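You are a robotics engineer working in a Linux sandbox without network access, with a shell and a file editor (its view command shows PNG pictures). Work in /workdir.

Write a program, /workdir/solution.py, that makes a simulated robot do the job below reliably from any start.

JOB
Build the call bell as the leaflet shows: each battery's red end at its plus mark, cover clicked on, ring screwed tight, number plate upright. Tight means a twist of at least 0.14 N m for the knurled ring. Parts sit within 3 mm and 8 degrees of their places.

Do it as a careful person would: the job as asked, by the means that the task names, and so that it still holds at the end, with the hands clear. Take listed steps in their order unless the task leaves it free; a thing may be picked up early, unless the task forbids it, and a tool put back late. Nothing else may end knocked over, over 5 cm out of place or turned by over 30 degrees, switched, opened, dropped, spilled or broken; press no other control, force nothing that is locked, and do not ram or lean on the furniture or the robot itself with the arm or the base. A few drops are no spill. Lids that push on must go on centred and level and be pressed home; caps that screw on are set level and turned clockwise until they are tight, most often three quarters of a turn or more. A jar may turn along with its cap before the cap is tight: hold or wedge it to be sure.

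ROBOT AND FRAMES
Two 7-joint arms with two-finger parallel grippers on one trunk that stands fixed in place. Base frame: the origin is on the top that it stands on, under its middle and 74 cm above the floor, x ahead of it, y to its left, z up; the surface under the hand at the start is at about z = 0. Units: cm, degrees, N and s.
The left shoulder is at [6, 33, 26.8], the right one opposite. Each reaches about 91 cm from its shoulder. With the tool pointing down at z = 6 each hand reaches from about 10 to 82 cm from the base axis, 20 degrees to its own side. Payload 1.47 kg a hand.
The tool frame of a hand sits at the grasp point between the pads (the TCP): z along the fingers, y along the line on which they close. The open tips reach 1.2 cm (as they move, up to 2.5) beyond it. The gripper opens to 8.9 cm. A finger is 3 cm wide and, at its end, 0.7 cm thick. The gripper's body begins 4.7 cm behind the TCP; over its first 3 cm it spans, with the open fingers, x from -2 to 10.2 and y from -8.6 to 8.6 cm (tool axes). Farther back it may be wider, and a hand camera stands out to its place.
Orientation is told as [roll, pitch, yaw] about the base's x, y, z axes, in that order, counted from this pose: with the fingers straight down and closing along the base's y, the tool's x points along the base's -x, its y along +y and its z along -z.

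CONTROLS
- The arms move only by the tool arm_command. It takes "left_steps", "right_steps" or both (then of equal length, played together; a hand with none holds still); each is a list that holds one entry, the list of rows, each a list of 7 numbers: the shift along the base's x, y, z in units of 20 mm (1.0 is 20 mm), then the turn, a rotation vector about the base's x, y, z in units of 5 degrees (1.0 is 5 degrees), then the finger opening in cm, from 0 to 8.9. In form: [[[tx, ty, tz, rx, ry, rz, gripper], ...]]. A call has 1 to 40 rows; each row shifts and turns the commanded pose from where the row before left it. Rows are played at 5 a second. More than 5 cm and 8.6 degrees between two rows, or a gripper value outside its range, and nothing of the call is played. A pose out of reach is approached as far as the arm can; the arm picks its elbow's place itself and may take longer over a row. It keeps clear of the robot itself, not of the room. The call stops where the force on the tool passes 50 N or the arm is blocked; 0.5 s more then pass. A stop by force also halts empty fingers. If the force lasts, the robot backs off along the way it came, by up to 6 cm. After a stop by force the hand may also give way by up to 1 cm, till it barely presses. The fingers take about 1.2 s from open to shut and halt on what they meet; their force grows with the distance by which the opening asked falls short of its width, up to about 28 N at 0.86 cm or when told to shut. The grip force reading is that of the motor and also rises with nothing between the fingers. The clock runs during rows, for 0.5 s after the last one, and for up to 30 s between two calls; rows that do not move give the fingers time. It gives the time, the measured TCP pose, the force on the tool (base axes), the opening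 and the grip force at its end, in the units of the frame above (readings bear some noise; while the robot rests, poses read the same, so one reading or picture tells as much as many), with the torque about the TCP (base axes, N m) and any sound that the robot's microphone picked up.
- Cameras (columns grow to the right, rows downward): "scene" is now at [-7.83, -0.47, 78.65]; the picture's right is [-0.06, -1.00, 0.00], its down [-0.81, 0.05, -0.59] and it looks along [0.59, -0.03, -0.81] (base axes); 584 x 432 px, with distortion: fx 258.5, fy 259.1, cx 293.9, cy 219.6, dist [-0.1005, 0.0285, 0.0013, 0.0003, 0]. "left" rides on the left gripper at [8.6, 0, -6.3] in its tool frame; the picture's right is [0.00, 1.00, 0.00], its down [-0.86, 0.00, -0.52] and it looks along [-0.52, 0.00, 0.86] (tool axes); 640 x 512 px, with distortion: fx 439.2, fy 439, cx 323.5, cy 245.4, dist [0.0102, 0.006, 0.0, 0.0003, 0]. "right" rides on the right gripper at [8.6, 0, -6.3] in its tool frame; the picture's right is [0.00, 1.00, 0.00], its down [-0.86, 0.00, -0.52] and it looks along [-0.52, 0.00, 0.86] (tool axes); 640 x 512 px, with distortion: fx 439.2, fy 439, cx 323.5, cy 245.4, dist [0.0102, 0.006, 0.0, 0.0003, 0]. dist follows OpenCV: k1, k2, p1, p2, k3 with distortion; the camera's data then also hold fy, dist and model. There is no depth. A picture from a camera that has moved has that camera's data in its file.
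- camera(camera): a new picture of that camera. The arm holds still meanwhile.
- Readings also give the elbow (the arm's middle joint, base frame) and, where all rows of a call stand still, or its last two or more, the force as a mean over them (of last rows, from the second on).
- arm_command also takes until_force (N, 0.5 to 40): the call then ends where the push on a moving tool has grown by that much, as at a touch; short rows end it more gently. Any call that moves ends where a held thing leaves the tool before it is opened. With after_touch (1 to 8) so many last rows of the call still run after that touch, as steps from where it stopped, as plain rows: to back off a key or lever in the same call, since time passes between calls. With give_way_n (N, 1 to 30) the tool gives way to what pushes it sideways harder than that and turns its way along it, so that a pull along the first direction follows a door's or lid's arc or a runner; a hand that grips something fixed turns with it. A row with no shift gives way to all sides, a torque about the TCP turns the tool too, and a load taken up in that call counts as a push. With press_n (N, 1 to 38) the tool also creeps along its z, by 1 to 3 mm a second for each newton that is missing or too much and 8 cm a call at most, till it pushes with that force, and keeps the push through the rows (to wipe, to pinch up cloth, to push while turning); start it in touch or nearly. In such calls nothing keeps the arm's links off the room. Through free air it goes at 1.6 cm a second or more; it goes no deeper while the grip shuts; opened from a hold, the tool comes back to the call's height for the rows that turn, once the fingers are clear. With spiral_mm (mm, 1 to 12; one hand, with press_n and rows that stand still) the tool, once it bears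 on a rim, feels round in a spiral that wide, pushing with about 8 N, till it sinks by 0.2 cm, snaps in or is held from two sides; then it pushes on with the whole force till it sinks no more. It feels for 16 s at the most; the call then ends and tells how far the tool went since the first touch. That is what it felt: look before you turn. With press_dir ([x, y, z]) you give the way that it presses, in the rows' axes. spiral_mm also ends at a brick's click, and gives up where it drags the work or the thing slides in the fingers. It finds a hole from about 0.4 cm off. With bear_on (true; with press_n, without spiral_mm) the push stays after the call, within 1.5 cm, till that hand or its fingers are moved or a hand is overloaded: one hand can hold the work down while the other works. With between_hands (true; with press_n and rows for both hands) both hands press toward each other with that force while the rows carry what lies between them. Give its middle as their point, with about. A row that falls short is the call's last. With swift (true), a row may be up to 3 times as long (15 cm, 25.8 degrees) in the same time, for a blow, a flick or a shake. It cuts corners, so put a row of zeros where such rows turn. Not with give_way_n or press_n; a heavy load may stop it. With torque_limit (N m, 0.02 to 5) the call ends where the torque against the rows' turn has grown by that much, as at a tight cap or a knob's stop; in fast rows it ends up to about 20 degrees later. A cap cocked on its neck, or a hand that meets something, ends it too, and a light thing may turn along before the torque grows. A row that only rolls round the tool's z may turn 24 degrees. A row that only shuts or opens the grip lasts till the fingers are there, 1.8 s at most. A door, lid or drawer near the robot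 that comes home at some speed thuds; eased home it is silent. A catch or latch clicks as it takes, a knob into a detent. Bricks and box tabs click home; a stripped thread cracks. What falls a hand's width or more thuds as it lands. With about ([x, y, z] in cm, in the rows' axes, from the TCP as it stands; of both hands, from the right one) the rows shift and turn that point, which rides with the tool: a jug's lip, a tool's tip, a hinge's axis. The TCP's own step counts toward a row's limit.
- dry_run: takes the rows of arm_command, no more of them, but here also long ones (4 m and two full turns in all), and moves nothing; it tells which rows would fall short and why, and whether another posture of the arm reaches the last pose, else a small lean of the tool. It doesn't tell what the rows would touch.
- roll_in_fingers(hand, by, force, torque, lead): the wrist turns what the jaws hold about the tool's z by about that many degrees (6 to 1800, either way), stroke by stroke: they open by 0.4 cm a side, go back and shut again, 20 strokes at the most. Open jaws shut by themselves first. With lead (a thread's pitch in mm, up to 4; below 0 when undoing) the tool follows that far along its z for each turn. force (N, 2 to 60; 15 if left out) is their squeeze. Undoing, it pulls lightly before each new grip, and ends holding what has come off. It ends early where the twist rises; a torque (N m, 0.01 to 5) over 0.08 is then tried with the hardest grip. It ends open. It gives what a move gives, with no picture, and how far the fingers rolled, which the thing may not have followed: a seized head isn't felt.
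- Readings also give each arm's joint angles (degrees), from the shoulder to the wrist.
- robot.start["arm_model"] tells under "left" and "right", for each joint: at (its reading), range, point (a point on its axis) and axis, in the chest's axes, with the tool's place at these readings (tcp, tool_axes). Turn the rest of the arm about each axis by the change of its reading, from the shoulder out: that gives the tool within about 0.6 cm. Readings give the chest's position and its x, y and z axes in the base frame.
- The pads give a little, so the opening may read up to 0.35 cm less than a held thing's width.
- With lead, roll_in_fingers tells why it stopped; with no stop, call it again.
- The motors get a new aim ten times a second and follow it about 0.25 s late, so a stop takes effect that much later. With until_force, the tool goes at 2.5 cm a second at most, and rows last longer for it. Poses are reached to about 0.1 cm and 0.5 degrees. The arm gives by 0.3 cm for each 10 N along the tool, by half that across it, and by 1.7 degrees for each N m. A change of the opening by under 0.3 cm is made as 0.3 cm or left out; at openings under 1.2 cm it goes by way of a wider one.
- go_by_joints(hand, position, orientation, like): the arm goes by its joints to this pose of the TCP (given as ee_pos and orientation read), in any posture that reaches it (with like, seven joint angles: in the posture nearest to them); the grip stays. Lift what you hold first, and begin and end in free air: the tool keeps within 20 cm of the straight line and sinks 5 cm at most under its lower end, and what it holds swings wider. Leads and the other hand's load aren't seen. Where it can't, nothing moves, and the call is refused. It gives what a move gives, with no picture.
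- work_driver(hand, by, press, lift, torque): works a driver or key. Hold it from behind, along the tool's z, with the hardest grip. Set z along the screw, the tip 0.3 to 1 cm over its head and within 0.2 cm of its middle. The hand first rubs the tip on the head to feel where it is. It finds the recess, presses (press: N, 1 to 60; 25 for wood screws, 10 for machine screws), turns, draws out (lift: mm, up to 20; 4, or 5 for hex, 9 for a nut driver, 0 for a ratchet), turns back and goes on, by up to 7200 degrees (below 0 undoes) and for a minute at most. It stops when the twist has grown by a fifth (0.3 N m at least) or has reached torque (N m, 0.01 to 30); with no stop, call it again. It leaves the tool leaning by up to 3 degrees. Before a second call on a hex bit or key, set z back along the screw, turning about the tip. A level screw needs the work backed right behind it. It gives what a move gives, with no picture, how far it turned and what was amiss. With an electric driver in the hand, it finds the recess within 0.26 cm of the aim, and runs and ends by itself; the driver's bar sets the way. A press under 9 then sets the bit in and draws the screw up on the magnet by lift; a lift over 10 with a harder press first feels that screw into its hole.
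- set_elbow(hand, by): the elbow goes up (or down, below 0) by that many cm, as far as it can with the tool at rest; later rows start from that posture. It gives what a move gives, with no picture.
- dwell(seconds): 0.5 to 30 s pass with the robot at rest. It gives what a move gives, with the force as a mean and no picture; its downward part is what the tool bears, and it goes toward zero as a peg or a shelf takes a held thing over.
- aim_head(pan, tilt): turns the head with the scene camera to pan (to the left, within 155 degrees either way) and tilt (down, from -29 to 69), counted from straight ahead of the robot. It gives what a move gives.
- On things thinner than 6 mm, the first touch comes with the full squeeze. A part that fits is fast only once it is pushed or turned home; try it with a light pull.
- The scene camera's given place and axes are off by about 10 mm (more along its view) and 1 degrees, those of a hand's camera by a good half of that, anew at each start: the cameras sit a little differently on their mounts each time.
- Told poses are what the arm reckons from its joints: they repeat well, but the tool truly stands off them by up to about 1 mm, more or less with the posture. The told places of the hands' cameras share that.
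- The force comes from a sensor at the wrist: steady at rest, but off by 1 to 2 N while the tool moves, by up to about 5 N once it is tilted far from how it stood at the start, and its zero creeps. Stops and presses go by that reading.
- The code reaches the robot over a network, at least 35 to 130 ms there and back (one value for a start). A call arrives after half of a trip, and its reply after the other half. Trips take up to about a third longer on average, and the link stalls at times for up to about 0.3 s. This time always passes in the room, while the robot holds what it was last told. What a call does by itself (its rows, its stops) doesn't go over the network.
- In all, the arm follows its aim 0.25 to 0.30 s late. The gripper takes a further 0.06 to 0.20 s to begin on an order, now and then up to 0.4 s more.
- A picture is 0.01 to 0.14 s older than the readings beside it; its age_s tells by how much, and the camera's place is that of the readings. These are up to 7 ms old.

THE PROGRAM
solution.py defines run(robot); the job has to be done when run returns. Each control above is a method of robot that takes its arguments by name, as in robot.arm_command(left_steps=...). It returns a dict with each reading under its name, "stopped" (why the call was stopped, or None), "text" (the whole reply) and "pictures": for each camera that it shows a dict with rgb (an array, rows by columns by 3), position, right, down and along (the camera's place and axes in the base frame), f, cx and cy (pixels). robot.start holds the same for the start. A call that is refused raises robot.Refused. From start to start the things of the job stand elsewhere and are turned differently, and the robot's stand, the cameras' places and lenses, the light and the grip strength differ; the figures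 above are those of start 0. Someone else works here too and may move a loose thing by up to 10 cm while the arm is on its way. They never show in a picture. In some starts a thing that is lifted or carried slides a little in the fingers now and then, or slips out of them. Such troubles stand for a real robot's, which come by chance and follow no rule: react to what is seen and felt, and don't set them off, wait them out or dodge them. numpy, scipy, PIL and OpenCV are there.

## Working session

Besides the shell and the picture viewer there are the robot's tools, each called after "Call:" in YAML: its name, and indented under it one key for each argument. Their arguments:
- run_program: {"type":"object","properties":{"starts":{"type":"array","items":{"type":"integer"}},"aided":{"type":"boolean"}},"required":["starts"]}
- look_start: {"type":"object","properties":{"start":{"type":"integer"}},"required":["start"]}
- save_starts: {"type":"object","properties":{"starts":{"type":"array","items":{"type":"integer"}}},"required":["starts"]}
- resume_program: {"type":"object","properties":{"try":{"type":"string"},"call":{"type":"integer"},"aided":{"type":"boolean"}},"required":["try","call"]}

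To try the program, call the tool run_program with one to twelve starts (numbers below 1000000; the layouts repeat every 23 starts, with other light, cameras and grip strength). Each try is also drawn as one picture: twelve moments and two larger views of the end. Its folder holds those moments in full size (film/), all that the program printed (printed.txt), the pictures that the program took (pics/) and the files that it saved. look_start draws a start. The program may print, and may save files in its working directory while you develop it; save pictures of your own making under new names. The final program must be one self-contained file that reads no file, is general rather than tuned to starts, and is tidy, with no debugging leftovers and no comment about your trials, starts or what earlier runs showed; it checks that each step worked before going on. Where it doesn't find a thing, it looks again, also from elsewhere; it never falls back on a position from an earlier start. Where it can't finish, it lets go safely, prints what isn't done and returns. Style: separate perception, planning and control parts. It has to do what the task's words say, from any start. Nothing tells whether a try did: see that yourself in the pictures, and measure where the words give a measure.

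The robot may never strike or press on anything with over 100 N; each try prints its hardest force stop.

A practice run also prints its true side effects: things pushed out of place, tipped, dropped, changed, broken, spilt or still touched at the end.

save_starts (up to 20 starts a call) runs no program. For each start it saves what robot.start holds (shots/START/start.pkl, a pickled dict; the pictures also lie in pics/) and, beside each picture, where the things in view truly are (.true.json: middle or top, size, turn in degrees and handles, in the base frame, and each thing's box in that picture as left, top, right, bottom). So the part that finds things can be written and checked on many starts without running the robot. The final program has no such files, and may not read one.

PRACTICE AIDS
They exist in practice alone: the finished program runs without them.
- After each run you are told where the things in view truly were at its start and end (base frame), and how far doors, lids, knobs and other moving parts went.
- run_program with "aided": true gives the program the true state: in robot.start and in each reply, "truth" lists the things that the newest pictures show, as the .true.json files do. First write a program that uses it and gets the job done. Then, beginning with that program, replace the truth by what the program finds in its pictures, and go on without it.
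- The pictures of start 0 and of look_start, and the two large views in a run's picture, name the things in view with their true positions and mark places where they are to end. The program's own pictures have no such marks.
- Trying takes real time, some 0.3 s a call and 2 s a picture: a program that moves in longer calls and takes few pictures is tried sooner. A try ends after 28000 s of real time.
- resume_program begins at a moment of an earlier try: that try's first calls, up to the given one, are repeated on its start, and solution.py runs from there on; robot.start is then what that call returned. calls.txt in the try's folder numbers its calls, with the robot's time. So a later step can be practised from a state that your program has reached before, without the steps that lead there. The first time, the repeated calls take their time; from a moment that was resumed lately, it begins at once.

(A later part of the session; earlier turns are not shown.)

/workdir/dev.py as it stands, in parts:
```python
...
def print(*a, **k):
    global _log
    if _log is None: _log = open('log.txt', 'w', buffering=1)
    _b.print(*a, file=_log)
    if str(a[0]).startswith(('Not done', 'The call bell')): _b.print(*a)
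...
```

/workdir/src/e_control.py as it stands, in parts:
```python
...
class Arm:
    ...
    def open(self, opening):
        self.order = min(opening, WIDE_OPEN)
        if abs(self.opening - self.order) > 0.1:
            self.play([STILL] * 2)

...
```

```bash
cd /workdir && cat > lg.py <<'E'
import sys,re,glob
# lg.py run [mode] [from] [to]: mode s = only the program's prints, a = all
r=glob.glob('runs/'+sys.argv[1])[0]; mode=sys.argv[2] if len(sys.argv)>2 else 's'
a,b=(int(sys.argv[3]),int(sys.argv[4])) if len(sys.argv)>4 else (0,1e9); n=0; pic=0
for l in open(r+'/log.txt'):
    m=re.match(r'\s+#(\d+)',l)
    if m: n=int(m.group(1))
    p=re.search(r'picture (\d+)',l)
    if p: pic=int(p.group(1))
    if not a<=n<=b: continue
    l=re.sub(r'\[ +','[',re.sub(r' +',' ',l.rstrip())).replace(' ]',']')
    if not m: print('%d/p%d'%(n,pic),l[:330])
    elif mode=='a' or 'REFUSED' in l or re.search(r"\[['\"]",l) and 'TOUCH' not in l: print(l[:420])
E
python lg.py 017_start0 | cut -c1-300
```

```text
 #1 t2 cpu0.0 ar l [43.75, 27.52, 37.97] [0.0, -0.1, 0.0] F [-0.1, -0.2, 0.2] Mz 0.0 w 8.88 ["left joints allow a turn about the tool's z of: [70.0, -350.0]"]
 #2 t4 cpu0.0 ar r [45.39, -8.76, 37.96] [0.0, 0.0, 0.0] F [0.1, -0.1, 0.0] Mz -0.01 w 8.88 ["right joints allow a turn about the tool's z of: [320.0, -20.0]"]
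14/p5 stock [('leaflet', [54.5, -18.8, 13.3], 175, 0.57), ('foot', [55.7, 4.9, 1.3], 94, 0.0), ('battery board', [31.4, 5.9, 0.5], 174, 0.68), ('parts board', [73.9, 6.3, 1.0], -178, 0.72), ('battery', [29.4, 10.7, 1.7], -96, 0.81), ('battery', [38.3, 5.3, 1.7], 25, 0.72), ('cover', [33.8, -1.4, 2.1
24/p10 calibrate [0.91 0.62 0.9 0.86 0.71] [-0.39 0.38 0.98 -0.27 0.27 -0.51] [55.2 5.62 -0.] 94.87558477183615
24/p10 stock [('leaflet', [54.7, -17.6, 13.2], 176, 0.57), ('foot', [55.2, 5.6, 1.3], 95, 0.0), ('battery board', [31.3, 5.9, 0.5], 175, 0.75), ('parts board', [73.3, 7.1, 1.0], -178, 0.78), ('battery', [29.3, 11.2, 1.7], -96, 0.87), ('battery', [38.0, 6.1, 1.7], 25, 0.85), ('cover', [33.6, -0.7, 2.
28/p12 locate battery [29.31 11.19 1.69] yaw -95.3 tilt 0.0 [0.78 0.77]
28/p12  refit battery board [0.89 0.9] [-0. 0.04 -0.02 -0.01 -0. 0.01]
28/p12  board [31.32 5.93 0.48] 174.6868625587091
28/p12  misfit 27.06 -0.71 79.8
28/p12  misfit 26.66 -0.71 100.2
28/p12 plans [('left', np.float64(4.3), 0.0), ('left', np.float64(5.1), 0.0), ('left', np.float64(5.2), 1.0), ('left', np.float64(5.2), 1.0)]
 #29 t64 cpu2.6 ar l [27.87, 8.7, 12.93] [0.1, -12.8, 60.0] F [-0.2, 0.0, 0.1] Mz -0.01 w 2.28 ["left joints allow a turn about the tool's z of: [120.0, -240.0]"]
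31/p13  check battery 0.86 [-0.02 -0.03 -0. -0.03 0. -0.]
 #32 t68 cpu0.0 ar l [29.33, 11.25, 5.82] [-0.2, 24.6, 84.5] F [-0.4, -0.2, 0.3] Mz 0.03 w 2.28 {'until_force': 12} ["left joints allow a turn about the tool's z of: [150.0, -290.0]"]
 #33 t70 cpu0.0 ar l [29.32, 11.27, 5.81] [-0.3, 25.0, 84.5] F [-0.4, -0.1, 0.3] Mz 0.04 w 2.28 {'until_force': 12} ["left joints allow a turn about the tool's z of: [60.0, -290.0]"]
 #34 t70 cpu0.0 ar l [29.35, 11.27, 5.71] [0.2, 25.2, 84.7] F [-0.4, -0.2, 0.5] Mz 0.04 w 2.28 {'until_force': 12} ["left joints allow a turn about the tool's z of: [60.0, -290.0]"]
 #35 t73 cpu0.0 ar l [29.18, 11.32, 4.06] [0.2, 25.2, 84.7] F [-0.1, -0.3, 0.7] Mz 0.01 w 2.28 {'until_force': 5} ["left joints allow a turn about the tool's z of: [50.0, -290.0]"]
 #36 t74 cpu0.0 ar l [29.22, 11.31, 4.07] [0.2, 25.2, 85.2] F [-0.1, -0.1, 0.6] Mz 0.01 w 1.41 ["left joints allow a turn about the tool's z of: [50.0, -290.0]"]
 #37 t76 cpu0.0 ar l [29.21, 11.31, 8.07] [0.2, 25.2, 85.2] F [-0.3, -0.2, 0.1] Mz 0.02 w 1.41 ["left joints allow a turn about the tool's z of: [150.0, -290.0]"]
38/p14  load battery [0.78 0.76 0.76 0.79] change [-0.09 0.02 0.07 0.06 -0.62 0.4] score 0.80
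40/p15  load battery [0.86 0.74 0.77 0.74] change [-0. -0.01 -0. 0.02 0.24 -0.04] score 0.80
40/p15  foot [0.98 0.93] change [-0.03 -0.01 -0. 0.07 0. 0.07]
 #41 t81 cpu0.3 ar l [56.19, 8.12, 8.34] [0.4, 25.3, 5.5] F [-0.6, 0.1, 0.0] Mz -0.02 w 1.41 {'until_force': 12} ["left joints allow a turn about the tool's z of: [40.0, -350.0]"]
 #42 t82 cpu0.0 ar l [56.35, 8.0, 8.42] [0.4, 25.2, 5.5] F [-0.3, 0.0, -0.2] Mz -0.02 w 1.41 {'until_force': 12} ["left joints allow a turn about the tool's z of: [40.0, -350.0]"]
 #43 t83 cpu0.0 ar l [56.22, 8.12, 8.3] [-0.1, 25.2, 5.2] F [-0.4, 0.1, -0.3] Mz -0.01 w 1.41 {'until_force': 12} ["left joints allow a turn about the tool's z of: [40.0, -350.0]"]
 #44 t84 cpu0.0 ar l [56.31, 8.04, 6.47] [0.3, 25.7, 5.4] F [-0.5, -0.1, 0.4] Mz -0.02 w 1.41 {'until_force': 12} ["left joints allow a turn about the tool's z of: [40.0, -350.0]"]
 #45 t86 cpu0.0 ar l [56.27, 8.04, 6.34] [0.4, 25.2, 5.0] F [-0.3, 0.0, -0.1] Mz -0.02 w 1.41 {'until_force': 12} ["left joints allow a turn about the tool's z of: [40.0, -350.0]"]
 #46 t86 cpu0.0 ar l [56.28, 8.06, 6.33] [0.4, 25.2, 5.5] F [-0.4, 0.0, -0.1] Mz -0.02 w 1.41 {'until_force': 12} ["left joints allow a turn about the tool's z of: [40.0, -350.0]"]
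47/p16  load battery [0.84 0.74 0.74 0.76] change [0. -0.01 0. 0.01 0.07 -0.02] score 0.80
47/p16  foot [0.96 0.91] change [-0.01 0.01 -0.02 0.1 0. -0.01]
 #48 t88 cpu0.3 ar l [56.22, 8.14, 6.35] [-0.2, 25.7, 5.2] F [-0.2, 0.0, 0.1] Mz -0.02 w 1.35 {'until_force': 12} ["left joints allow a turn about the tool's z of: [40.0, -350.0]"]
 #49 t89 cpu0.0 ar l [56.27, 8.09, 6.31] [0.4, 25.2, 5.5] F [-0.2, -0.1, 0.0] Mz -0.03 w 1.35 {'until_force': 12} ["left joints allow a turn about the tool's z of: [40.0, -350.0]"]
 #50 t90 cpu0.0 ar l [56.27, 8.09, 6.19] [0.4, 25.2, 5.5] F [-0.4, 0.3, -0.1] Mz 0.0 w 1.35 {'until_force': 12} ["left joints allow a turn about the tool's z of: [40.0, -350.0]"]
51/p16  first touch 0.39
 #52 t104 cpu0.0 ar l [56.06, 8.14, 4.7] [0.1, 25.0, 4.1] F [0.2, 0.0, 0.3] Mz -0.01 w 1.35 {'press_n': 18, 'press_dir': [0.0, 0.0, -1.0], 'spiral_mm': 2.5} ["left joints allow a turn about the tool's z of: [40.0, -350.0]", 'the left tool went since the first touch: [-0.28, 0.11, -0.32]', 'stopped i
52/p16  after spiral -0.18
 #53 t106 cpu0.0 ar l [56.06, 8.14, 4.7] [0.1, 25.0, 4.1] F [-0.4, 0.2, 0.0] Mz -0.01 w 1.95 ["left joints allow a turn about the tool's z of: [40.0, -350.0]"]
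 #54 t107 cpu0.0 ar l [56.12, 8.16, 7.95] [0.1, 25.0, 4.1] F [-0.6, 0.1, -0.1] Mz -0.02 w 1.95 ["left joints allow a turn about the tool's z of: [40.0, -350.0]"]
58/p18  refit foot [0.93 0.86] [-0.16 0.1 -0.03 0.01 -0.01 0.45]
58/p18 locate battery [55.97 8.15 2.34] yaw -176.0 tilt 0.9 [0.79 0.78]
58/p18  misfit 0.01 -0.06 1.6
 #59 t114 cpu0.9 ar l [56.71, 5.28, 13.4] [0.2, -13.1, 104.8] F [-0.6, 0.1, 0.2] Mz -0.04 w 0.0 ["left joints allow a turn about the tool's z of: [150.0, -250.0]"]
 #61 t117 cpu0.0 ar l [55.87, 8.13, 6.98] [0.0, 0.0, 134.9] F [-0.3, -0.2, 0.3] Mz -0.01 w 0.0 {'until_force': 12} ["left joints allow a turn about the tool's z of: [190.0, -230.0]"]
 #62 t118 cpu0.0 ar l [56.0, 8.15, 7.01] [0.0, 0.0, 134.9] F [-0.3, 0.0, 0.2] Mz 0.0 w 0.0 {'until_force': 12} ["left joints allow a turn about the tool's z of: [190.0, -230.0]"]
 #63 t119 cpu0.0 ar l [55.97, 8.23, 7.0] [0.0, 0.0, 135.4] F [-0.4, -0.2, 0.1] Mz -0.01 w 0.0 {'until_force': 12} ["left joints allow a turn about the tool's z of: [190.0, -230.0]"]
64/p18  touch 0.02
 #65 t127 cpu0.0 ar l [56.16, 8.16, 5.48] [0.0, 0.1, 134.9] F [-13.8, 6.2, 29.0] Mz 0.02 w 0.0 {'press_n': 30, 'press_dir': [0.0, 0.0, -1.0]} ["left joints allow a turn about the tool's z of: [190.0, -230.0]"]
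65/p18  pressed -0.02
 #66 t129 cpu0.0 ar l [55.82, 8.15, 6.87] [0.0, 0.0, 134.9] F [-0.5, -0.4, 0.1] Mz -0.01 w 0.0 ["left joints allow a turn about the tool's z of: [190.0, -230.0]"]
 #67 t131 cpu0.0 ar l [55.83, 8.16, 6.86] [0.0, 0.0, 134.9] F [-0.5, -0.3, 0.3] Mz -0.01 w 5.01 ["left joints allow a turn about the tool's z of: [190.0, -230.0]"]
71/p20  refit foot [0.83 0.8] [0. -0.01 -0.01 -0.02 0.01 -0.05]
71/p20 locate battery [56. 8.13 2.36] yaw -175.3 tilt 0.5 [0.79 0.78]
71/p20  misfit 0.02 -0.04 0.8
75/p22 locate battery [37.97 6.1 1.7] yaw 24.8 tilt 0.0 [0.79 0.73]
75/p22  refit battery board [0.67 0.91] [-0.11 -0.05 -0.01 -0. 0.01 0.27]
75/p22  board [31.22 5.88 0.48] 174.9578541167408
75/p22  misfit 18.38 -0.70 19.5
75/p22 plans [('left', np.float64(4.5), 0.0), ('left', np.float64(5.5), 1.0), ('left', np.float64(5.5), 1.0), ('left', np.float64(5.6), 1.0)]
 #76 t145 cpu4.2 ar l [35.2, 5.31, 12.88] [-0.2, -13.0, 15.0] F [0.0, 0.0, 0.3] Mz -0.01 w 2.31 ["left joints allow a turn about the tool's z of: [70.0, -280.0]"]
78/p23  check battery 0.91 [-0.01 0.01 -0. -0.01 0.02 0.07]
 #79 t149 cpu0.0 ar l [38.09, 6.18, 5.78] [0.0, 25.4, 24.9] F [-0.4, -0.2, 0.3] Mz -0.02 w 2.31 {'until_force': 12} ["left joints allow a turn about the tool's z of: [40.0, -340.0]"]
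 #80 t151 cpu0.0 ar l [38.12, 6.16, 4.06] [0.4, 24.7, 25.0] F [-0.1, 0.0, 0.4] Mz -0.01 w 2.31 {'until_force': 5} ["left joints allow a turn about the tool's z of: [90.0, -330.0]"]
 #81 t152 cpu0.0 ar l [38.12, 6.16, 4.07] [0.4, 24.7, 25.0] F [-0.1, 0.0, 0.5] Mz -0.02 w 1.35 ["left joints allow a turn about the tool's z of: [90.0, -330.0]"]
 #82 t154 cpu0.0 ar l [38.08, 6.15, 8.04] [0.3, 24.7, 25.0] F [-0.2, -0.1, -0.3] Mz -0.02 w 1.35 ["left joints allow a turn about the tool's z of: [40.0, -320.0]"]
83/p24  load battery [0.76 0.88 0.85 0.83] change [0.07 -0. 0.01 0.8 2.41 0.06] score 0.74
86/p25  load battery [1. 0.9 0.93 0.92] change [-0. -0.02 -0. 0.01 -0.03 -0.01] score 0.71
86/p25  foot [0.98 0.93] change [-0.01 0.04 0. 0.03 0.03 0.08]
 #87 t159 cpu0.3 ar l [55.84, 10.91, 8.23] [0.8, 22.4, 5.5] F [-0.4, -0.2, -0.2] Mz -0.03 w 1.35 {'until_force': 12} ["left joints allow a turn about the tool's z of: [20.0, -360.0]"]
 #88 t160 cpu0.0 ar l [55.74, 10.9, 6.27] [0.8, 22.4, 5.5] F [-0.3, -0.1, 0.0] Mz -0.03 w 1.35 {'until_force': 12} ["left joints allow a turn about the tool's z of: [20.0, -360.0]"]
 #89 t161 cpu0.0 ar l [55.83, 10.94, 6.25] [0.7, 23.0, 5.0] F [-0.2, -0.2, 0.0] Mz -0.04 w 1.35 {'until_force': 12} ["left joints allow a turn about the tool's z of: [20.0, -360.0]"]
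 #90 t162 cpu0.0 ar l [55.85, 10.82, 6.24] [0.8, 22.4, 5.5] F [0.0, 0.1, 0.0] Mz -0.02 w 1.35 {'until_force': 12} ["left joints allow a turn about the tool's z of: [20.0, -360.0]"]
91/p26  load battery [0.93 0.88 0.86 0.82] change [0. -0.02 0. -0. 0.03 0.01] score 0.66
91/p26  foot [0.98 0.93] change [-0. 0. 0. 0.01 0.01 -0.01]
 #92 t164 cpu0.3 ar l [55.81, 11.04, 6.32] [0.8, 22.5, 5.5] F [-0.3, -0.2, 0.0] Mz -0.04 w 1.35 {'until_force': 12} ["left joints allow a turn about the tool's z of: [20.0, -360.0]"]
 #93 t165 cpu0.0 ar l [55.81, 10.92, 6.21] [0.8, 22.4, 5.5] F [-0.4, -0.4, -0.1] Mz -0.04 w 1.35 {'until_force': 12} ["left joints allow a turn about the tool's z of: [20.0, -360.0]"]
 #94 t166 cpu0.0 ar l [55.78, 10.94, 6.17] [1.3, 23.0, 5.7] F [-0.4, -0.1, 0.0] Mz -0.03 w 1.35 {'until_force': 12} ["left joints allow a turn about the tool's z of: [20.0, -360.0]"]
 #95 t167 cpu0.0 ar l [55.82, 10.96, 6.12] [0.8, 22.4, 5.5] F [-0.5, -0.1, 0.2] Mz -0.03 w 1.35 {'until_force': 12} ["left joints allow a turn about the tool's z of: [20.0, -360.0]"]
 #96 t168 cpu0.0 ar l [55.82, 10.96, 6.12] [0.8, 22.4, 5.5] F [-0.2, 0.0, 0.1] Mz -0.02 w 1.35 {'until_force': 12} ["left joints allow a turn about the tool's z of: [20.0, -360.0]"]
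 #97 t169 cpu0.0 ar l [55.8, 10.96, 6.02] [0.7, 22.9, 5.0] F [-0.7, 0.1, -0.1] Mz -0.01 w 1.35 {'until_force': 12} ["left joints allow a turn about the tool's z of: [20.0, -360.0]"]
98/p26  first touch 0.79
 #99 t174 cpu0.0 ar l [55.84, 10.91, 4.82] [0.1, 23.7, 5.5] F [0.0, -1.0, 0.0] Mz -0.02 w 1.35 {'press_n': 18, 'press_dir': [0.0, 0.0, -1.0], 'spiral_mm': 2.5} ["left joints allow a turn about the tool's z of: [50.0, -360.0]", 'the left tool went since the first touch: [0.06, -0.04, -0.57]', 'stoppe
99/p26  after spiral 0.06
 #100 t175 cpu0.0 ar l [55.83, 10.91, 4.82] [0.1, 23.2, 5.5] F [-0.2, -0.3, 0.2] Mz -0.03 w 1.95 ["left joints allow a turn about the tool's z of: [50.0, -360.0]"]
 #101 t176 cpu0.0 ar l [55.82, 10.9, 8.09] [0.1, 23.2, 5.5] F [-0.6, -0.3, 0.3] Mz -0.03 w 1.95 ["left joints allow a turn about the tool's z of: [20.0, -360.0]"]
105/p28  refit foot [0.94 0.88] [0. -0.03 -0.01 0. -0. -0.06]
105/p28 locate battery [55.71 10.91 2.42] yaw 5.7 tilt 2.5 [0.76 0.77]
105/p28  misfit 0.05 0.02 2.5
 #106 t183 cpu0.7 ar l [56.46, 8.07, 13.72] [0.2, -13.0, 104.8] F [-0.6, -0.3, 0.2] Mz -0.04 w 0.0 ["left joints allow a turn about the tool's z of: [140.0, -250.0]"]
 #108 t186 cpu0.0 ar l [55.72, 10.84, 7.06] [0.0, -0.1, 135.0] F [-0.5, -0.4, 0.5] Mz -0.01 w 0.0 {'until_force': 12} ["left joints allow a turn about the tool's z of: [190.0, -230.0]"]
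 #109 t187 cpu0.0 ar l [55.72, 10.84, 6.96] [0.0, -0.1, 135.0] F [-0.5, -0.4, 0.5] Mz -0.01 w 0.0 {'until_force': 12} ["left joints allow a turn about the tool's z of: [190.0, -230.0]"]
 #110 t188 cpu0.0 ar l [55.72, 10.84, 6.96] [0.0, -0.1, 135.0] F [-0.4, -0.5, 0.5] Mz -0.01 w 0.0 {'until_force': 12} ["left joints allow a turn about the tool's z of: [190.0, -230.0]"]
111/p28  touch 0.16
 #112 t195 cpu0.0 ar l [55.89, 10.76, 5.5] [0.0, 0.0, 135.0] F [-15.0, 6.1, 31.3] Mz -0.01 w 0.0 {'press_n': 30, 'press_dir': [0.0, 0.0, -1.0]} ["left joints allow a turn about the tool's z of: [190.0, -230.0]"]
112/p28  pressed 0.00
 #113 t197 cpu0.0 ar l [55.59, 10.96, 6.8] [0.0, -0.1, 135.0] F [-0.7, 0.1, 0.4] Mz -0.01 w 0.0 ["left joints allow a turn about the tool's z of: [190.0, -230.0]"]
 #114 t199 cpu0.0 ar l [55.59, 10.96, 6.8] [0.0, -0.1, 135.0] F [-0.6, 0.2, 0.4] Mz -0.01 w 4.92 ["left joints allow a turn about the tool's z of: [190.0, -230.0]"]
118/p30  refit foot [0.87 0.83] [0.04 -0. 0. -0. 0.01 -0.09]
118/p30 locate battery [55.77 10.89 2.36] yaw 5.3 tilt 0.4 [0.73 0.75]
118/p30  misfit 0.04 -0.04 0.4
123/p32 locate cover [33.54 -0.69 2.06] yaw 90.9 tilt 0.0 [0.82 0.81]
123/p32  refit battery board [0.73 0.75] [0.03 0.1 -0.03 -0.01 0. -0.01]
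123/p32  board [31.25 5.98 0.48] 174.94863680545478
123/p32  misfit 24.57 -0.41 4.3
123/p32 plans [('left', np.float64(2.3), 0.0), ('left', np.float64(3.3), 1.2), ('left', np.float64(3.7), 1.6), ('right', np.float64(3.8), 0.0)]
 #124 t211 cpu1.1 ar l [30.8, 0.09, 13.26] [0.0, -13.0, -15.0] F [-0.1, 0.1, 0.4] Mz -0.01 w 7.83 ["left joints allow a turn about the tool's z of: [50.0, -310.0]"]
127/p33  check cover 0.93 [0.02 0.01 -0.01 0.06 0.09 0.06]
 #128 t224 cpu0.0 ar l [33.46, -0.64, 5.5] [-0.4, 0.1, -89.1] F [-0.6, 0.0, 0.2] Mz -0.01 w 7.83 {'until_force': 12} ["left joints allow a turn about the tool's z of: [360.0, -40.0]"]
 #129 t225 cpu0.0 ar l [33.64, -0.77, 5.68] [0.1, 0.1, -89.1] F [-0.6, -0.1, 0.5] Mz -0.02 w 7.83 {'until_force': 12} ["left joints allow a turn about the tool's z of: [360.0, -40.0]"]
 #130 t226 cpu0.0 ar l [33.58, -0.66, 5.65] [0.1, 0.1, -89.1] F [-0.6, 0.0, 0.4] Mz -0.02 w 7.83 {'until_force': 12} ["left joints allow a turn about the tool's z of: [360.0, -40.0]"]
 #131 t228 cpu0.0 ar l [33.59, -0.67, 3.6] [-0.1, -0.2, -88.8] F [-0.5, -0.2, 0.2] Mz -0.02 w 7.83 {'until_force': 5} ["left joints allow a turn about the tool's z of: [360.0, -40.0]"]
 #132 t229 cpu0.0 ar l [33.6, -0.67, 3.61] [-0.1, -0.1, -88.8] F [-0.4, -0.3, 0.3] Mz -0.02 w 6.39 ["left joints allow a turn about the tool's z of: [360.0, -40.0]"]
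 #133 t231 cpu0.0 ar l [33.55, -0.67, 7.67] [-0.1, -0.2, -88.8] F [-0.6, 0.0, 0.1] Mz -0.02 w 6.39 ["left joints allow a turn about the tool's z of: [320.0, -30.0]"]
134/p34  load cover [0.82 0.87 0.89 0.84] change [0.02 0.02 -0. -0.06 1.09 0.07] score 0.62
137/p35  load cover [0.86 0.97 0.97 0.93] change [-0.03 -0. 0.04 -0.12 -1.05 0.07] score 0.59
137/p35  foot [0.79 0.74] change [0. -0.01 -0.03 -0.04 -0.01 0.11]
 #138 t236 cpu0.3 ar l [55.86, 9.65, 8.21] [-0.4, -0.1, -84.5] F [-0.2, -0.1, 0.3] Mz -0.02 w 6.39 {'until_force': 12} ["left joints allow a turn about the tool's z of: [330.0, -60.0]"]
 #139 t237 cpu0.0 ar l [55.87, 9.53, 8.21] [-0.4, -0.1, -84.5] F [-0.3, -0.1, 0.2] Mz -0.01 w 6.39 {'until_force': 12} ["left joints allow a turn about the tool's z of: [330.0, -60.0]"]
< truncated lines 118-150 >
....float64(2.4), 0.0)]
 #174 t289 cpu2.1 ar l [67.31, 2.34, 13.27] [0.0, -13.0, 45.0] F [-0.4, -0.2, 0.2] Mz -0.02 w 5.4 ["left joints allow a turn about the tool's z of: [80.0, -300.0]"]
177/p43  check module 0.82 [0. -0.01 0. -0.03 -0.12 0.]
 #178 t294 cpu0.0 ar l [69.4, 4.36, 6.22] [0.0, 12.4, 93.2] F [-0.5, -0.2, 0.4] Mz 0.01 w 5.4 {'until_force': 12} ["left joints allow a turn about the tool's z of: [120.0, -260.0]"]
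 #179 t296 cpu0.0 ar l [69.35, 4.3, 6.11] [-0.5, 11.8, 93.1] F [-0.5, -0.3, 0.2] Mz 0.01 w 5.4 {'until_force': 12} ["left joints allow a turn about the tool's z of: [120.0, -260.0]"]
 #180 t297 cpu0.0 ar l [69.34, 4.27, 6.12] [0.0, 11.9, 93.2] F [-0.1, -0.3, 0.5] Mz 0.0 w 5.4 {'until_force': 12} ["left joints allow a turn about the tool's z of: [120.0, -260.0]"]
 #181 t299 cpu0.0 ar l [69.37, 4.35, 4.45] [0.0, 12.3, 93.2] F [-0.4, -0.3, 0.5] Mz 0.01 w 5.4 {'until_force': 5} ["left joints allow a turn about the tool's z of: [120.0, -260.0]"]
 #182 t301 cpu0.0 ar l [69.38, 4.35, 4.47] [-0.1, 12.4, 93.2] F [-0.5, -0.4, 0.8] Mz 0.02 w 3.87 ["left joints allow a turn about the tool's z of: [120.0, -260.0]"]
 #183 t303 cpu0.0 ar l [69.33, 4.36, 8.45] [0.0, 12.3, 93.2] F [-0.3, -0.3, 0.2] Mz 0.01 w 3.87 ["left joints allow a turn about the tool's z of: [120.0, -260.0]"]
184/p44  load module [0.93 0.82 0.81 0.48] change [0.05 0.01 0.01 -0. -0.15 -0.] score 0.65
187/p45  load module [0.9 0.79 0.77 0.8] change [-0. -0. -0. -0.01 -0.12 -0.] score 0.64
187/p45  foot [0.8 0.74] change [0.04 -0.06 -0. -0. -0.01 -0.04]
 #188 t307 cpu0.3 ar l [56.64, 2.23, 7.96] [0.0, 12.5, 95.5] F [-0.4, -0.4, 0.0] Mz 0.02 w 3.87 {'until_force': 12} ["left joints allow a turn about the tool's z of: [150.0, -270.0]"]
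 #189 t308 cpu0.0 ar l [56.65, 2.23, 7.96] [0.0, 12.5, 95.5] F [-0.3, -0.3, 0.1] Mz 0.01 w 3.87 {'until_force': 12} ["left joints allow a turn about the tool's z of: [150.0, -270.0]"]
 #190 t309 cpu0.0 ar l [56.56, 2.21, 7.94] [0.1, 12.0, 95.0] F [-0.5, -0.4, 0.4] Mz 0.01 w 3.87 {'until_force': 12} ["left joints allow a turn about the tool's z of: [150.0, -270.0]"]
 #191 t311 cpu0.0 ar l [56.57, 2.14, 6.01] [0.1, 12.0, 95.0] F [-0.3, -0.3, 0.2] Mz 0.01 w 3.87 {'until_force': 12} ["left joints allow a turn about the tool's z of: [150.0, -270.0]"]
 #192 t312 cpu0.0 ar l [56.62, 2.18, 5.96] [-0.4, 12.4, 95.4] F [-0.3, 0.0, 0.0] Mz 0.01 w 3.87 {'until_force': 12} ["left joints allow a turn about the tool's z of: [150.0, -270.0]"]
 #193 t313 cpu0.0 ar l [56.59, 2.16, 5.98] [0.1, 12.5, 95.5] F [-0.2, -0.4, 0.0] Mz 0.01 w 3.87 {'until_force': 12} ["left joints allow a turn about the tool's z of: [150.0, -270.0]"]
194/p46  load module [0.8 0.69 0.73 0.46] change [-0. -0. -0. -0. 0.16 -0.] score 0.61
194/p46  foot [0.77 0.72] change [-0.02 0.02 -0.02 0.02 -0.01 0.03]
 #195 t315 cpu0.4 ar l [56.5, 2.22, 5.98] [0.1, 11.9, 95.1] F [0.0, -0.2, 0.0] Mz 0.0 w 3.87 {'until_force': 12} ["left joints allow a turn about the tool's z of: [150.0, -270.0]"]
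 #196 t316 cpu0.0 ar l [56.65, 2.22, 6.02] [0.1, 12.0, 95.1] F [-0.2, -0.4, 0.1] Mz 0.0 w 3.87 {'until_force': 12} ["left joints allow a turn about the tool's z of: [150.0, -270.0]"]
 #197 t317 cpu0.0 ar l [56.49, 2.24, 5.98] [-0.4, 12.4, 95.4] F [-0.3, -0.4, 0.1] Mz 0.02 w 3.87 {'until_force': 12} ["left joints allow a turn about the tool's z of: [150.0, -270.0]"]
 #198 t318 cpu0.0 ar l [56.56, 2.1, 5.8] [0.1, 12.0, 95.0] F [-0.2, 0.0, 0.3] Mz 0.01 w 3.87 {'until_force': 12} ["left joints allow a turn about the tool's z of: [150.0, -270.0]"]
 #199 t319 cpu0.0 ar l [56.63, 2.25, 5.77] [0.1, 11.9, 95.6] F [-0.2, -0.4, 0.4] Mz 0.01 w 3.87 {'until_force': 12} ["left joints allow a turn about the tool's z of: [150.0, -270.0]"]
 #200 t320 cpu0.0 ar l [56.51, 2.22, 5.77] [0.1, 12.4, 95.0] F [-0.2, -0.4, 0.2] Mz 0.01 w 3.87 {'until_force': 12} ["left joints allow a turn about the tool's z of: [150.0, -270.0]"]
 #201 t323 cpu0.0 ar l [56.56, 2.2, 4.86] [-0.1, 12.2, 95.3] F [-0.6, -0.1, 3.3] Mz 0.0 w 3.87 {'until_force': 4.5} ["left joints allow a turn about the tool's z of: [150.0, -270.0]"]
201/p46  first touch -0.02
 #202 t324 cpu0.0 ar l [56.5, 2.19, 4.69] [-0.1, 12.2, 95.3] F [-0.5, -0.5, 0.5] Mz 0.02 w 4.56 ["left joints allow a turn about the tool's z of: [150.0, -270.0]"]
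 #203 t326 cpu0.0 ar l [56.54, 2.21, 7.86] [-0.1, 12.2, 95.3] F [-0.2, -0.3, 0.5] Mz 0.01 w 4.56 ["left joints allow a turn about the tool's z of: [150.0, -270.0]"]
207/p48  refit foot [0.8 0.82] [0.01 0.01 -0.02 -0.01 0.01 0.13]
207/p48 locate module [56.52 2.13 2.44] yaw 126.1 tilt 0.7 [0.61 0.79]
207/p48  misfit 0.08 -0.00 0.7
211/p50 locate button [65.59 11.28 1.73] yaw -151.9 tilt 0.0 [0.77 0.83]
211/p50  refit parts board [0.93 0.5] [-0.05 0. -0.02 -0. -0.02 0.02]
211/p50  misfit 12.85 -2.01 0.0
211/p50 plans [('left', np.float64(0.3), 0.0), ('left', np.float64(0.3), 0.0), ('left', np.float64(0.5), 0.0), ('left', np.float64(0.7), 0.0)]
213/p51  check button 0.84 [-0.02 0. -0. 0.01 -0.03 -0.]
 #214 t339 cpu0.0 ar l [65.46, 11.22, 5.41] [-0.2, -0.2, 27.8] F [-0.2, -0.2, 0.3] Mz 0.0 w 4.56 {'until_force': 12} ["left joints allow a turn about the tool's z of: [60.0, -340.0]"]
 #215 t340 cpu0.0 ar l [65.63, 11.27, 5.36] [0.2, 0.0, 28.1] F [-0.3, -0.2, 0.4] Mz 0.0 w 4.56 {'until_force': 12} ["left joints allow a turn about the tool's z of: [60.0, -330.0]"]
 #216 t341 cpu0.0 ar l [65.55, 11.23, 5.47] [0.2, 0.0, 28.0] F [-0.4, -0.1, 0.2] Mz -0.01 w 4.56 {'until_force': 12} ["left joints allow a turn about the tool's z of: [60.0, -330.0]"]
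 #217 t343 cpu0.0 ar l [65.56, 11.32, 3.89] [0.2, 0.0, 28.0] F [-0.2, -0.1, 0.0] Mz -0.01 w 4.56 {'until_force': 5} ["left joints allow a turn about the tool's z of: [70.0, -340.0]"]
 #218 t345 cpu0.0 ar l [65.56, 11.34, 3.92] [-0.2, 0.1, 28.1] F [-0.2, -0.4, 0.7] Mz -0.01 w 3.15 ["left joints allow a turn about the tool's z of: [70.0, -340.0]"]
 #219 t347 cpu0.0 ar l [65.52, 11.27, 7.91] [-0.3, 0.1, 28.0] F [-0.4, -0.3, -0.3] Mz 0.0 w 3.15 ["left joints allow a turn about the tool's z of: [60.0, -330.0]"]
220/p52  load button [0.97 0.91 0.76 0.55] change [0.01 0.01 0. -0. -0.1 0.] score 0.56
223/p53  load button [1.03 0.89 0.89 0.74] change [0.01 0. 0. -0.01 -0.09 -0.] score 0.74
223/p53  foot [0.77 0.72] change [0.01 0.03 -0.05 -0.06 0.01 0.2]
 #224 t352 cpu0.3 ar l [56.63, 2.19, 8.89] [-0.3, 0.2, 5.5] F [-0.4, -0.2, 0.1] Mz 0.0 w 3.15 {'until_force': 12} ["left joints allow a turn about the tool's z of: [60.0, -350.0]"]
 #225 t353 cpu0.0 ar l [56.67, 2.09, 8.9] [0.2, 0.2, 5.5] F [-0.1, -0.1, 0.2] Mz 0.0 w 3.15 {'until_force': 12} ["left joints allow a turn about the tool's z of: [60.0, -350.0]"]
 #226 t354 cpu0.0 ar l [56.63, 2.17, 8.9] [0.2, 0.2, 5.5] F [-0.1, -0.3, 0.1] Mz -0.01 w 3.15 {'until_force': 12} ["left joints allow a turn about the tool's z of: [60.0, -350.0]"]
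 #227 t356 cpu0.0 ar l [56.66, 2.12, 6.86] [-0.3, 0.1, 5.5] F [-0.2, -0.1, 0.2] Mz 0.0 w 3.15 {'until_force': 12} ["left joints allow a turn about the tool's z of: [60.0, -350.0]"]
 #228 t357 cpu0.0 ar l [56.64, 2.12, 6.82] [-0.3, 0.2, 6.0] F [-0.4, -0.3, 0.1] Mz 0.0 w 3.15 {'until_force': 12} ["left joints allow a turn about the tool's z of: [60.0, -350.0]"]
 #229 t358 cpu0.0 ar l [56.73, 2.14, 6.81] [0.2, 0.2, 5.5] F [-0.5, -0.2, 0.4] Mz -0.01 w 3.15 {'until_force': 12} ["left joints allow a turn about the tool's z of: [60.0, -350.0]"]
230/p54  load button [1.03 0.91 0.67 0.67] change [0. -0. 0. 0. -0.21 -0.] score 0.73
230/p54  foot [0.69 0.6] change [0. -0.04 -0.03 -0.04 0. -0.25]
 #231 t360 cpu0.3 ar l [56.63, 2.09, 6.84] [0.2, 0.2, 5.5] F [-0.2, -0.2, 0.2] Mz -0.01 w 3.15 {'until_force': 12} ["left joints allow a turn about the tool's z of: [60.0, -350.0]"]
 #232 t361 cpu0.0 ar l [56.65, 2.1, 6.84] [-0.4, 0.6, 5.0] F [-0.3, -0.2, 0.0] Mz 0.0 w 3.15 {'until_force': 12} ["left joints allow a turn about the tool's z of: [60.0, -350.0]"]
 #233 t362 cpu0.0 ar l [56.64, 2.1, 6.83] [0.2, 0.2, 5.5] F [-0.3, -0.2, 0.2] Mz -0.01 w 3.15 {'until_force': 12} ["left joints allow a turn about the tool's z of: [60.0, -350.0]"]
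 #234 t363 cpu0.0 ar l [56.67, 2.09, 6.59] [0.1, 0.7, 5.5] F [-0.4, -0.1, 0.1] Mz 0.0 w 3.15 {'until_force': 12} ["left joints allow a turn about the tool's z of: [60.0, -350.0]"]
 #235 t364 cpu0.0 ar l [56.63, 2.1, 6.56] [0.2, 0.2, 5.0] F [-0.3, -0.4, 0.4] Mz 0.0 w 3.15 {'until_force': 12} ["left joints allow a turn about the tool's z of: [60.0, -350.0]"]
 #236 t365 cpu0.0 ar l [56.7, 2.12, 6.7] [-0.4, 0.6, 5.5] F [-0.3, -0.3, 0.0] Mz -0.01 w 3.15 {'until_force': 12} ["left joints allow a turn about the tool's z of: [60.0, -350.0]"]
237/p54  first touch 0.49
 #238 t368 cpu0.0 ar l [56.56, 2.11, 8.8] [0.2, 0.1, 5.5] F [-0.2, -0.2, 0.0] Mz -0.01 w 3.15 ["left joints allow a turn about the tool's z of: [60.0, -350.0]"]
238/p54 button: it did not go into its seat
240/p55  load button [0.99 0.95 0.59 0.55] change [-0. -0. 0. -0. 0.18 -0.] score 0.73
240/p55  foot [0.79 0.72] change [-0.01 0.01 -0.06 -0.06 0.01 0.23]
 #241 t371 cpu0.3 ar l [56.58, 2.11, 8.89] [-0.4, 0.0, 5.5] F [-0.3, -0.5, 0.3] Mz -0.01 w 3.15 {'until_force': 12} ["left joints allow a turn about the tool's z of: [60.0, -350.0]"]
 #242 t372 cpu0.0 ar l [56.68, 2.13, 8.87] [0.1, 0.0, 5.5] F [-0.3, -0.3, 0.3] Mz -0.01 w 3.15 {'until_force': 12} ["left joints allow a turn about the tool's z of: [60.0, -350.0]"]
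 #243 t373 cpu0.0 ar l [56.68, 2.14, 8.85] [0.1, 0.6, 5.5] F [-0.3, -0.4, 0.1] Mz -0.01 w 3.15 {'until_force': 12} ["left joints allow a turn about the tool's z of: [60.0, -350.0]"]
 #244 t375 cpu0.0 ar l [56.66, 2.1, 6.85] [0.2, 0.1, 5.5] F [0.1, 0.2, 0.2] Mz -0.01 w 3.15 {'until_force': 12} ["left joints allow a turn about the tool's z of: [60.0, -350.0]"]
 #245 t376 cpu0.0 ar l [56.67, 2.09, 6.88] [0.2, 0.1, 5.5] F [0.1, -0.1, 0.2] Mz -0.01 w 3.15 {'until_force': 12} ["left joints allow a turn about the tool's z of: [60.0, -350.0]"]
 #246 t377 cpu0.0 ar l [56.61, 2.21, 6.75] [-0.3, 0.6, 6.0] F [0.0, -0.2, 0.2] Mz -0.01 w 3.15 {'until_force': 12} ["left joints allow a turn about the tool's z of: [60.0, -350.0]"]
247/p56  load button [1.03 0.65 0.59 0.67] change [0. 0.01 0. -0. -0.2 0.] score 0.75
247/p56  foot [0.71 0.58] change [0.01 0.02 -0.03 -0.01 -0.01 -0.15]
 #248 t378 cpu0.3 ar l [56.74, 2.11, 6.74] [-0.3, 0.0, 5.2] F [-0.2, -0.1, 0.1] Mz -0.01 w 3.15 {'until_force': 12} ["left joints allow a turn about the tool's z of: [60.0, -350.0]"]
 #249 t379 cpu0.0 ar l [56.67, 2.07, 6.86] [0.1, 0.6, 5.2] F [-0.2, -0.1, 0.2] Mz -0.01 w 3.15 {'until_force': 12} ["left joints allow a turn about the tool's z of: [60.0, -350.0]"]
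 #250 t380 cpu0.0 ar l [56.64, 2.19, 6.71] [0.2, 0.6, 5.7] F [-0.2, -0.1, 0.3] Mz -0.01 w 3.15 {'until_force': 12} ["left joints allow a turn about the tool's z of: [60.0, -350.0]"]
 #251 t381 cpu0.0 ar l [56.71, 2.08, 6.6] [-0.4, 0.5, 5.2] F [-0.3, -0.1, 0.2] Mz 0.0 w 3.15 {'until_force': 12} ["left joints allow a turn about the tool's z of: [60.0, -350.0]"]
 #252 t382 cpu0.0 ar l [56.67, 2.16, 6.58] [0.2, 0.1, 5.7] F [-0.2, 0.0, 0.1] Mz -0.01 w 3.15 {'until_force': 12} ["left joints allow a turn about the tool's z of: [60.0, -350.0]"]
 #253 t384 cpu0.0 ar l [56.69, 2.05, 6.68] [0.1, 0.6, 5.2] F [-0.3, 0.2, 0.1] Mz -0.01 w 3.15 {'until_force': 12} ["left joints allow a turn about the tool's z of: [60.0, -350.0]"]
 #254 t386 cpu0.0 ar l [56.71, 2.15, 5.9] [0.0, 0.5, 5.2] F [-1.0, 0.2, 3.3] Mz -0.01 w 3.15 {'until_force': 4.5} ["left joints allow a turn about the tool's z of: [60.0, -350.0]"]
254/p56  first touch -0.03
 #255 t387 cpu0.0 ar l [56.73, 2.23, 5.69] [-0.1, 0.5, 5.5] F [-0.4, -0.2, 0.2] Mz -0.01 w 3.72 ["left joints allow a turn about the tool's z of: [60.0, -350.0]"]
 #256 t389 cpu0.0 ar l [56.7, 2.19, 8.77] [-0.1, 0.4, 5.4] F [-0.3, -0.3, 0.0] Mz -0.01 w 3.72 ["left joints allow a turn about the tool's z of: [60.0, -350.0]"]
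260/p58  refit foot [0.68 0.85] [-0.02 -0.02 -0.01 -0. -0.01 -0.21]
260/p58 locate button [56.59 2.19 3.7] yaw -172.7 tilt 3.8 [0.76 0.73]
260/p58  misfit 0.09 -0.03 3.8
265/p60 locate ring [82.68 3.6 1.83] yaw 171.1 tilt 17.9 [0.78 0.79]
265/p60  refit parts board [0.81 0.81] [0.01 -0.01 -0. 0.01 0.01 0.24]
265/p60  misfit 26.15 -1.17 17.9
265/p60 plans []
265/p60 ring: there is no way to get hold of it
269/p62 locate ring [82.7 3.6 1.81] yaw 169.4 tilt 17.7 [0.8 0.8]
269/p62  refit parts board [0.83 0.87] [0.01 -0.01 -0. 0. 0.01 0.]
269/p62  misfit 26.17 -1.19 17.7
269/p62 plans []
269/p62 ring: there is no way to get hold of it
273/p64 locate ring [82.7 3.6 1.81] yaw 172.5 tilt 17.7 [0.79 0.8]
273/p64  refit parts board [0.83 0.83] [-0. -0. -0. 0. 0.01 0.03]
273/p64  misfit 26.17 -1.19 17.7
273/p64 plans []
273/p64 ring: there is no way to get hold of it
277/p66 locate ring [82.7 3.6 1.81] yaw 172.6 tilt 17.6 [0.79 0.79]
277/p66  refit parts board [0.84 0.82] [0. 0. -0. 0. 0.01 0.01]
277/p66  misfit 26.17 -1.20 17.6
277/p66 plans []
277/p66 ring: there is no way to get hold of it
281/p68 locate ring [82.7 3.6 1.81] yaw 169.4 tilt 17.7 [0.79 0.8]
281/p68  refit parts board [0.84 0.85] [-0. 0. -0. 0. 0.01 -0.02]
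281/p68  misfit 26.17 -1.19 17.7
281/p68 plans []
281/p68 ring: there is no way to get hold of it
285/p70 locate ring [82.7 3.6 1.81] yaw 172.4 tilt 17.6 [0.79 0.79]
285/p70  refit parts board [0.83 0.84] [-0. -0. -0. 0. 0.01 -0.]
285/p70  misfit 26.17 -1.20 17.6
285/p70 plans []
285/p70 ring: there is no way to get hold of it
289/p72 locate ring [82.7 3.6 1.8] yaw 172.1 tilt 17.7 [0.79 0.79]
289/p72  refit parts board [0.85 0.84] [0. 0. -0. 0. 0.01 0.03]
289/p72  misfit 26.17 -1.20 17.7
289/p72 plans []
289/p72 ring: there is no way to get hold of it
293/p74 locate ring [82.7 3.6 1.81] yaw 173.1 tilt 17.6 [0.79 0.79]
293/p74  refit parts board [0.83 0.83] [0. -0. -0. 0. 0.01 0.03]
293/p74  misfit 26.17 -1.20 17.6
293/p74 plans []
293/p74 ring: there is no way to get hold of it
297/p76 locate ring [82.7 3.6 1.8] yaw 173.1 tilt 17.6 [0.79 0.78]
297/p76  refit parts board [0.85 0.84] [-0.01 0. -0. 0. 0.01 -0.04]
297/p76  misfit 26.17 -1.20 17.6
297/p76 plans []
297/p76 ring: there is no way to get hold of it
301/p78 locate ring [82.7 3.6 1.82] yaw 169.3 tilt 17.7 [0.8 0.8]
301/p78  refit parts board [0.83 0.83] [0. -0. -0. 0. 0.01 0.]
301/p78  misfit 26.16 -1.19 17.7
301/p78 plans []
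301/p78 ring: there is no way to get hold of it
305/p80 locate ring [82.7 3.6 1.81] yaw 163.2 tilt 17.7 [0.8 0.79]
305/p80  refit parts board [0.84 0.83] [-0. -0. -0. 0. 0.01 -0.02]
305/p80  misfit 26.17 -1.19 17.7
305/p80 plans []
305/p80 ring: there is no way to get hold of it
309/p82 locate ring [82.7 3.6 1.81] yaw 155.4 tilt 17.6 [0.8 0.8]
309/p82  refit parts board [0.85 0.86] [-0. 0. -0. 0. 0.01 -0.03]
309/p82  misfit 26.17 -1.20 17.6
309/p82 plans []
309/p82 ring: there is no way to get hold of it
309/p82 Not done: ring, plate (the ring could not be fitted)
```

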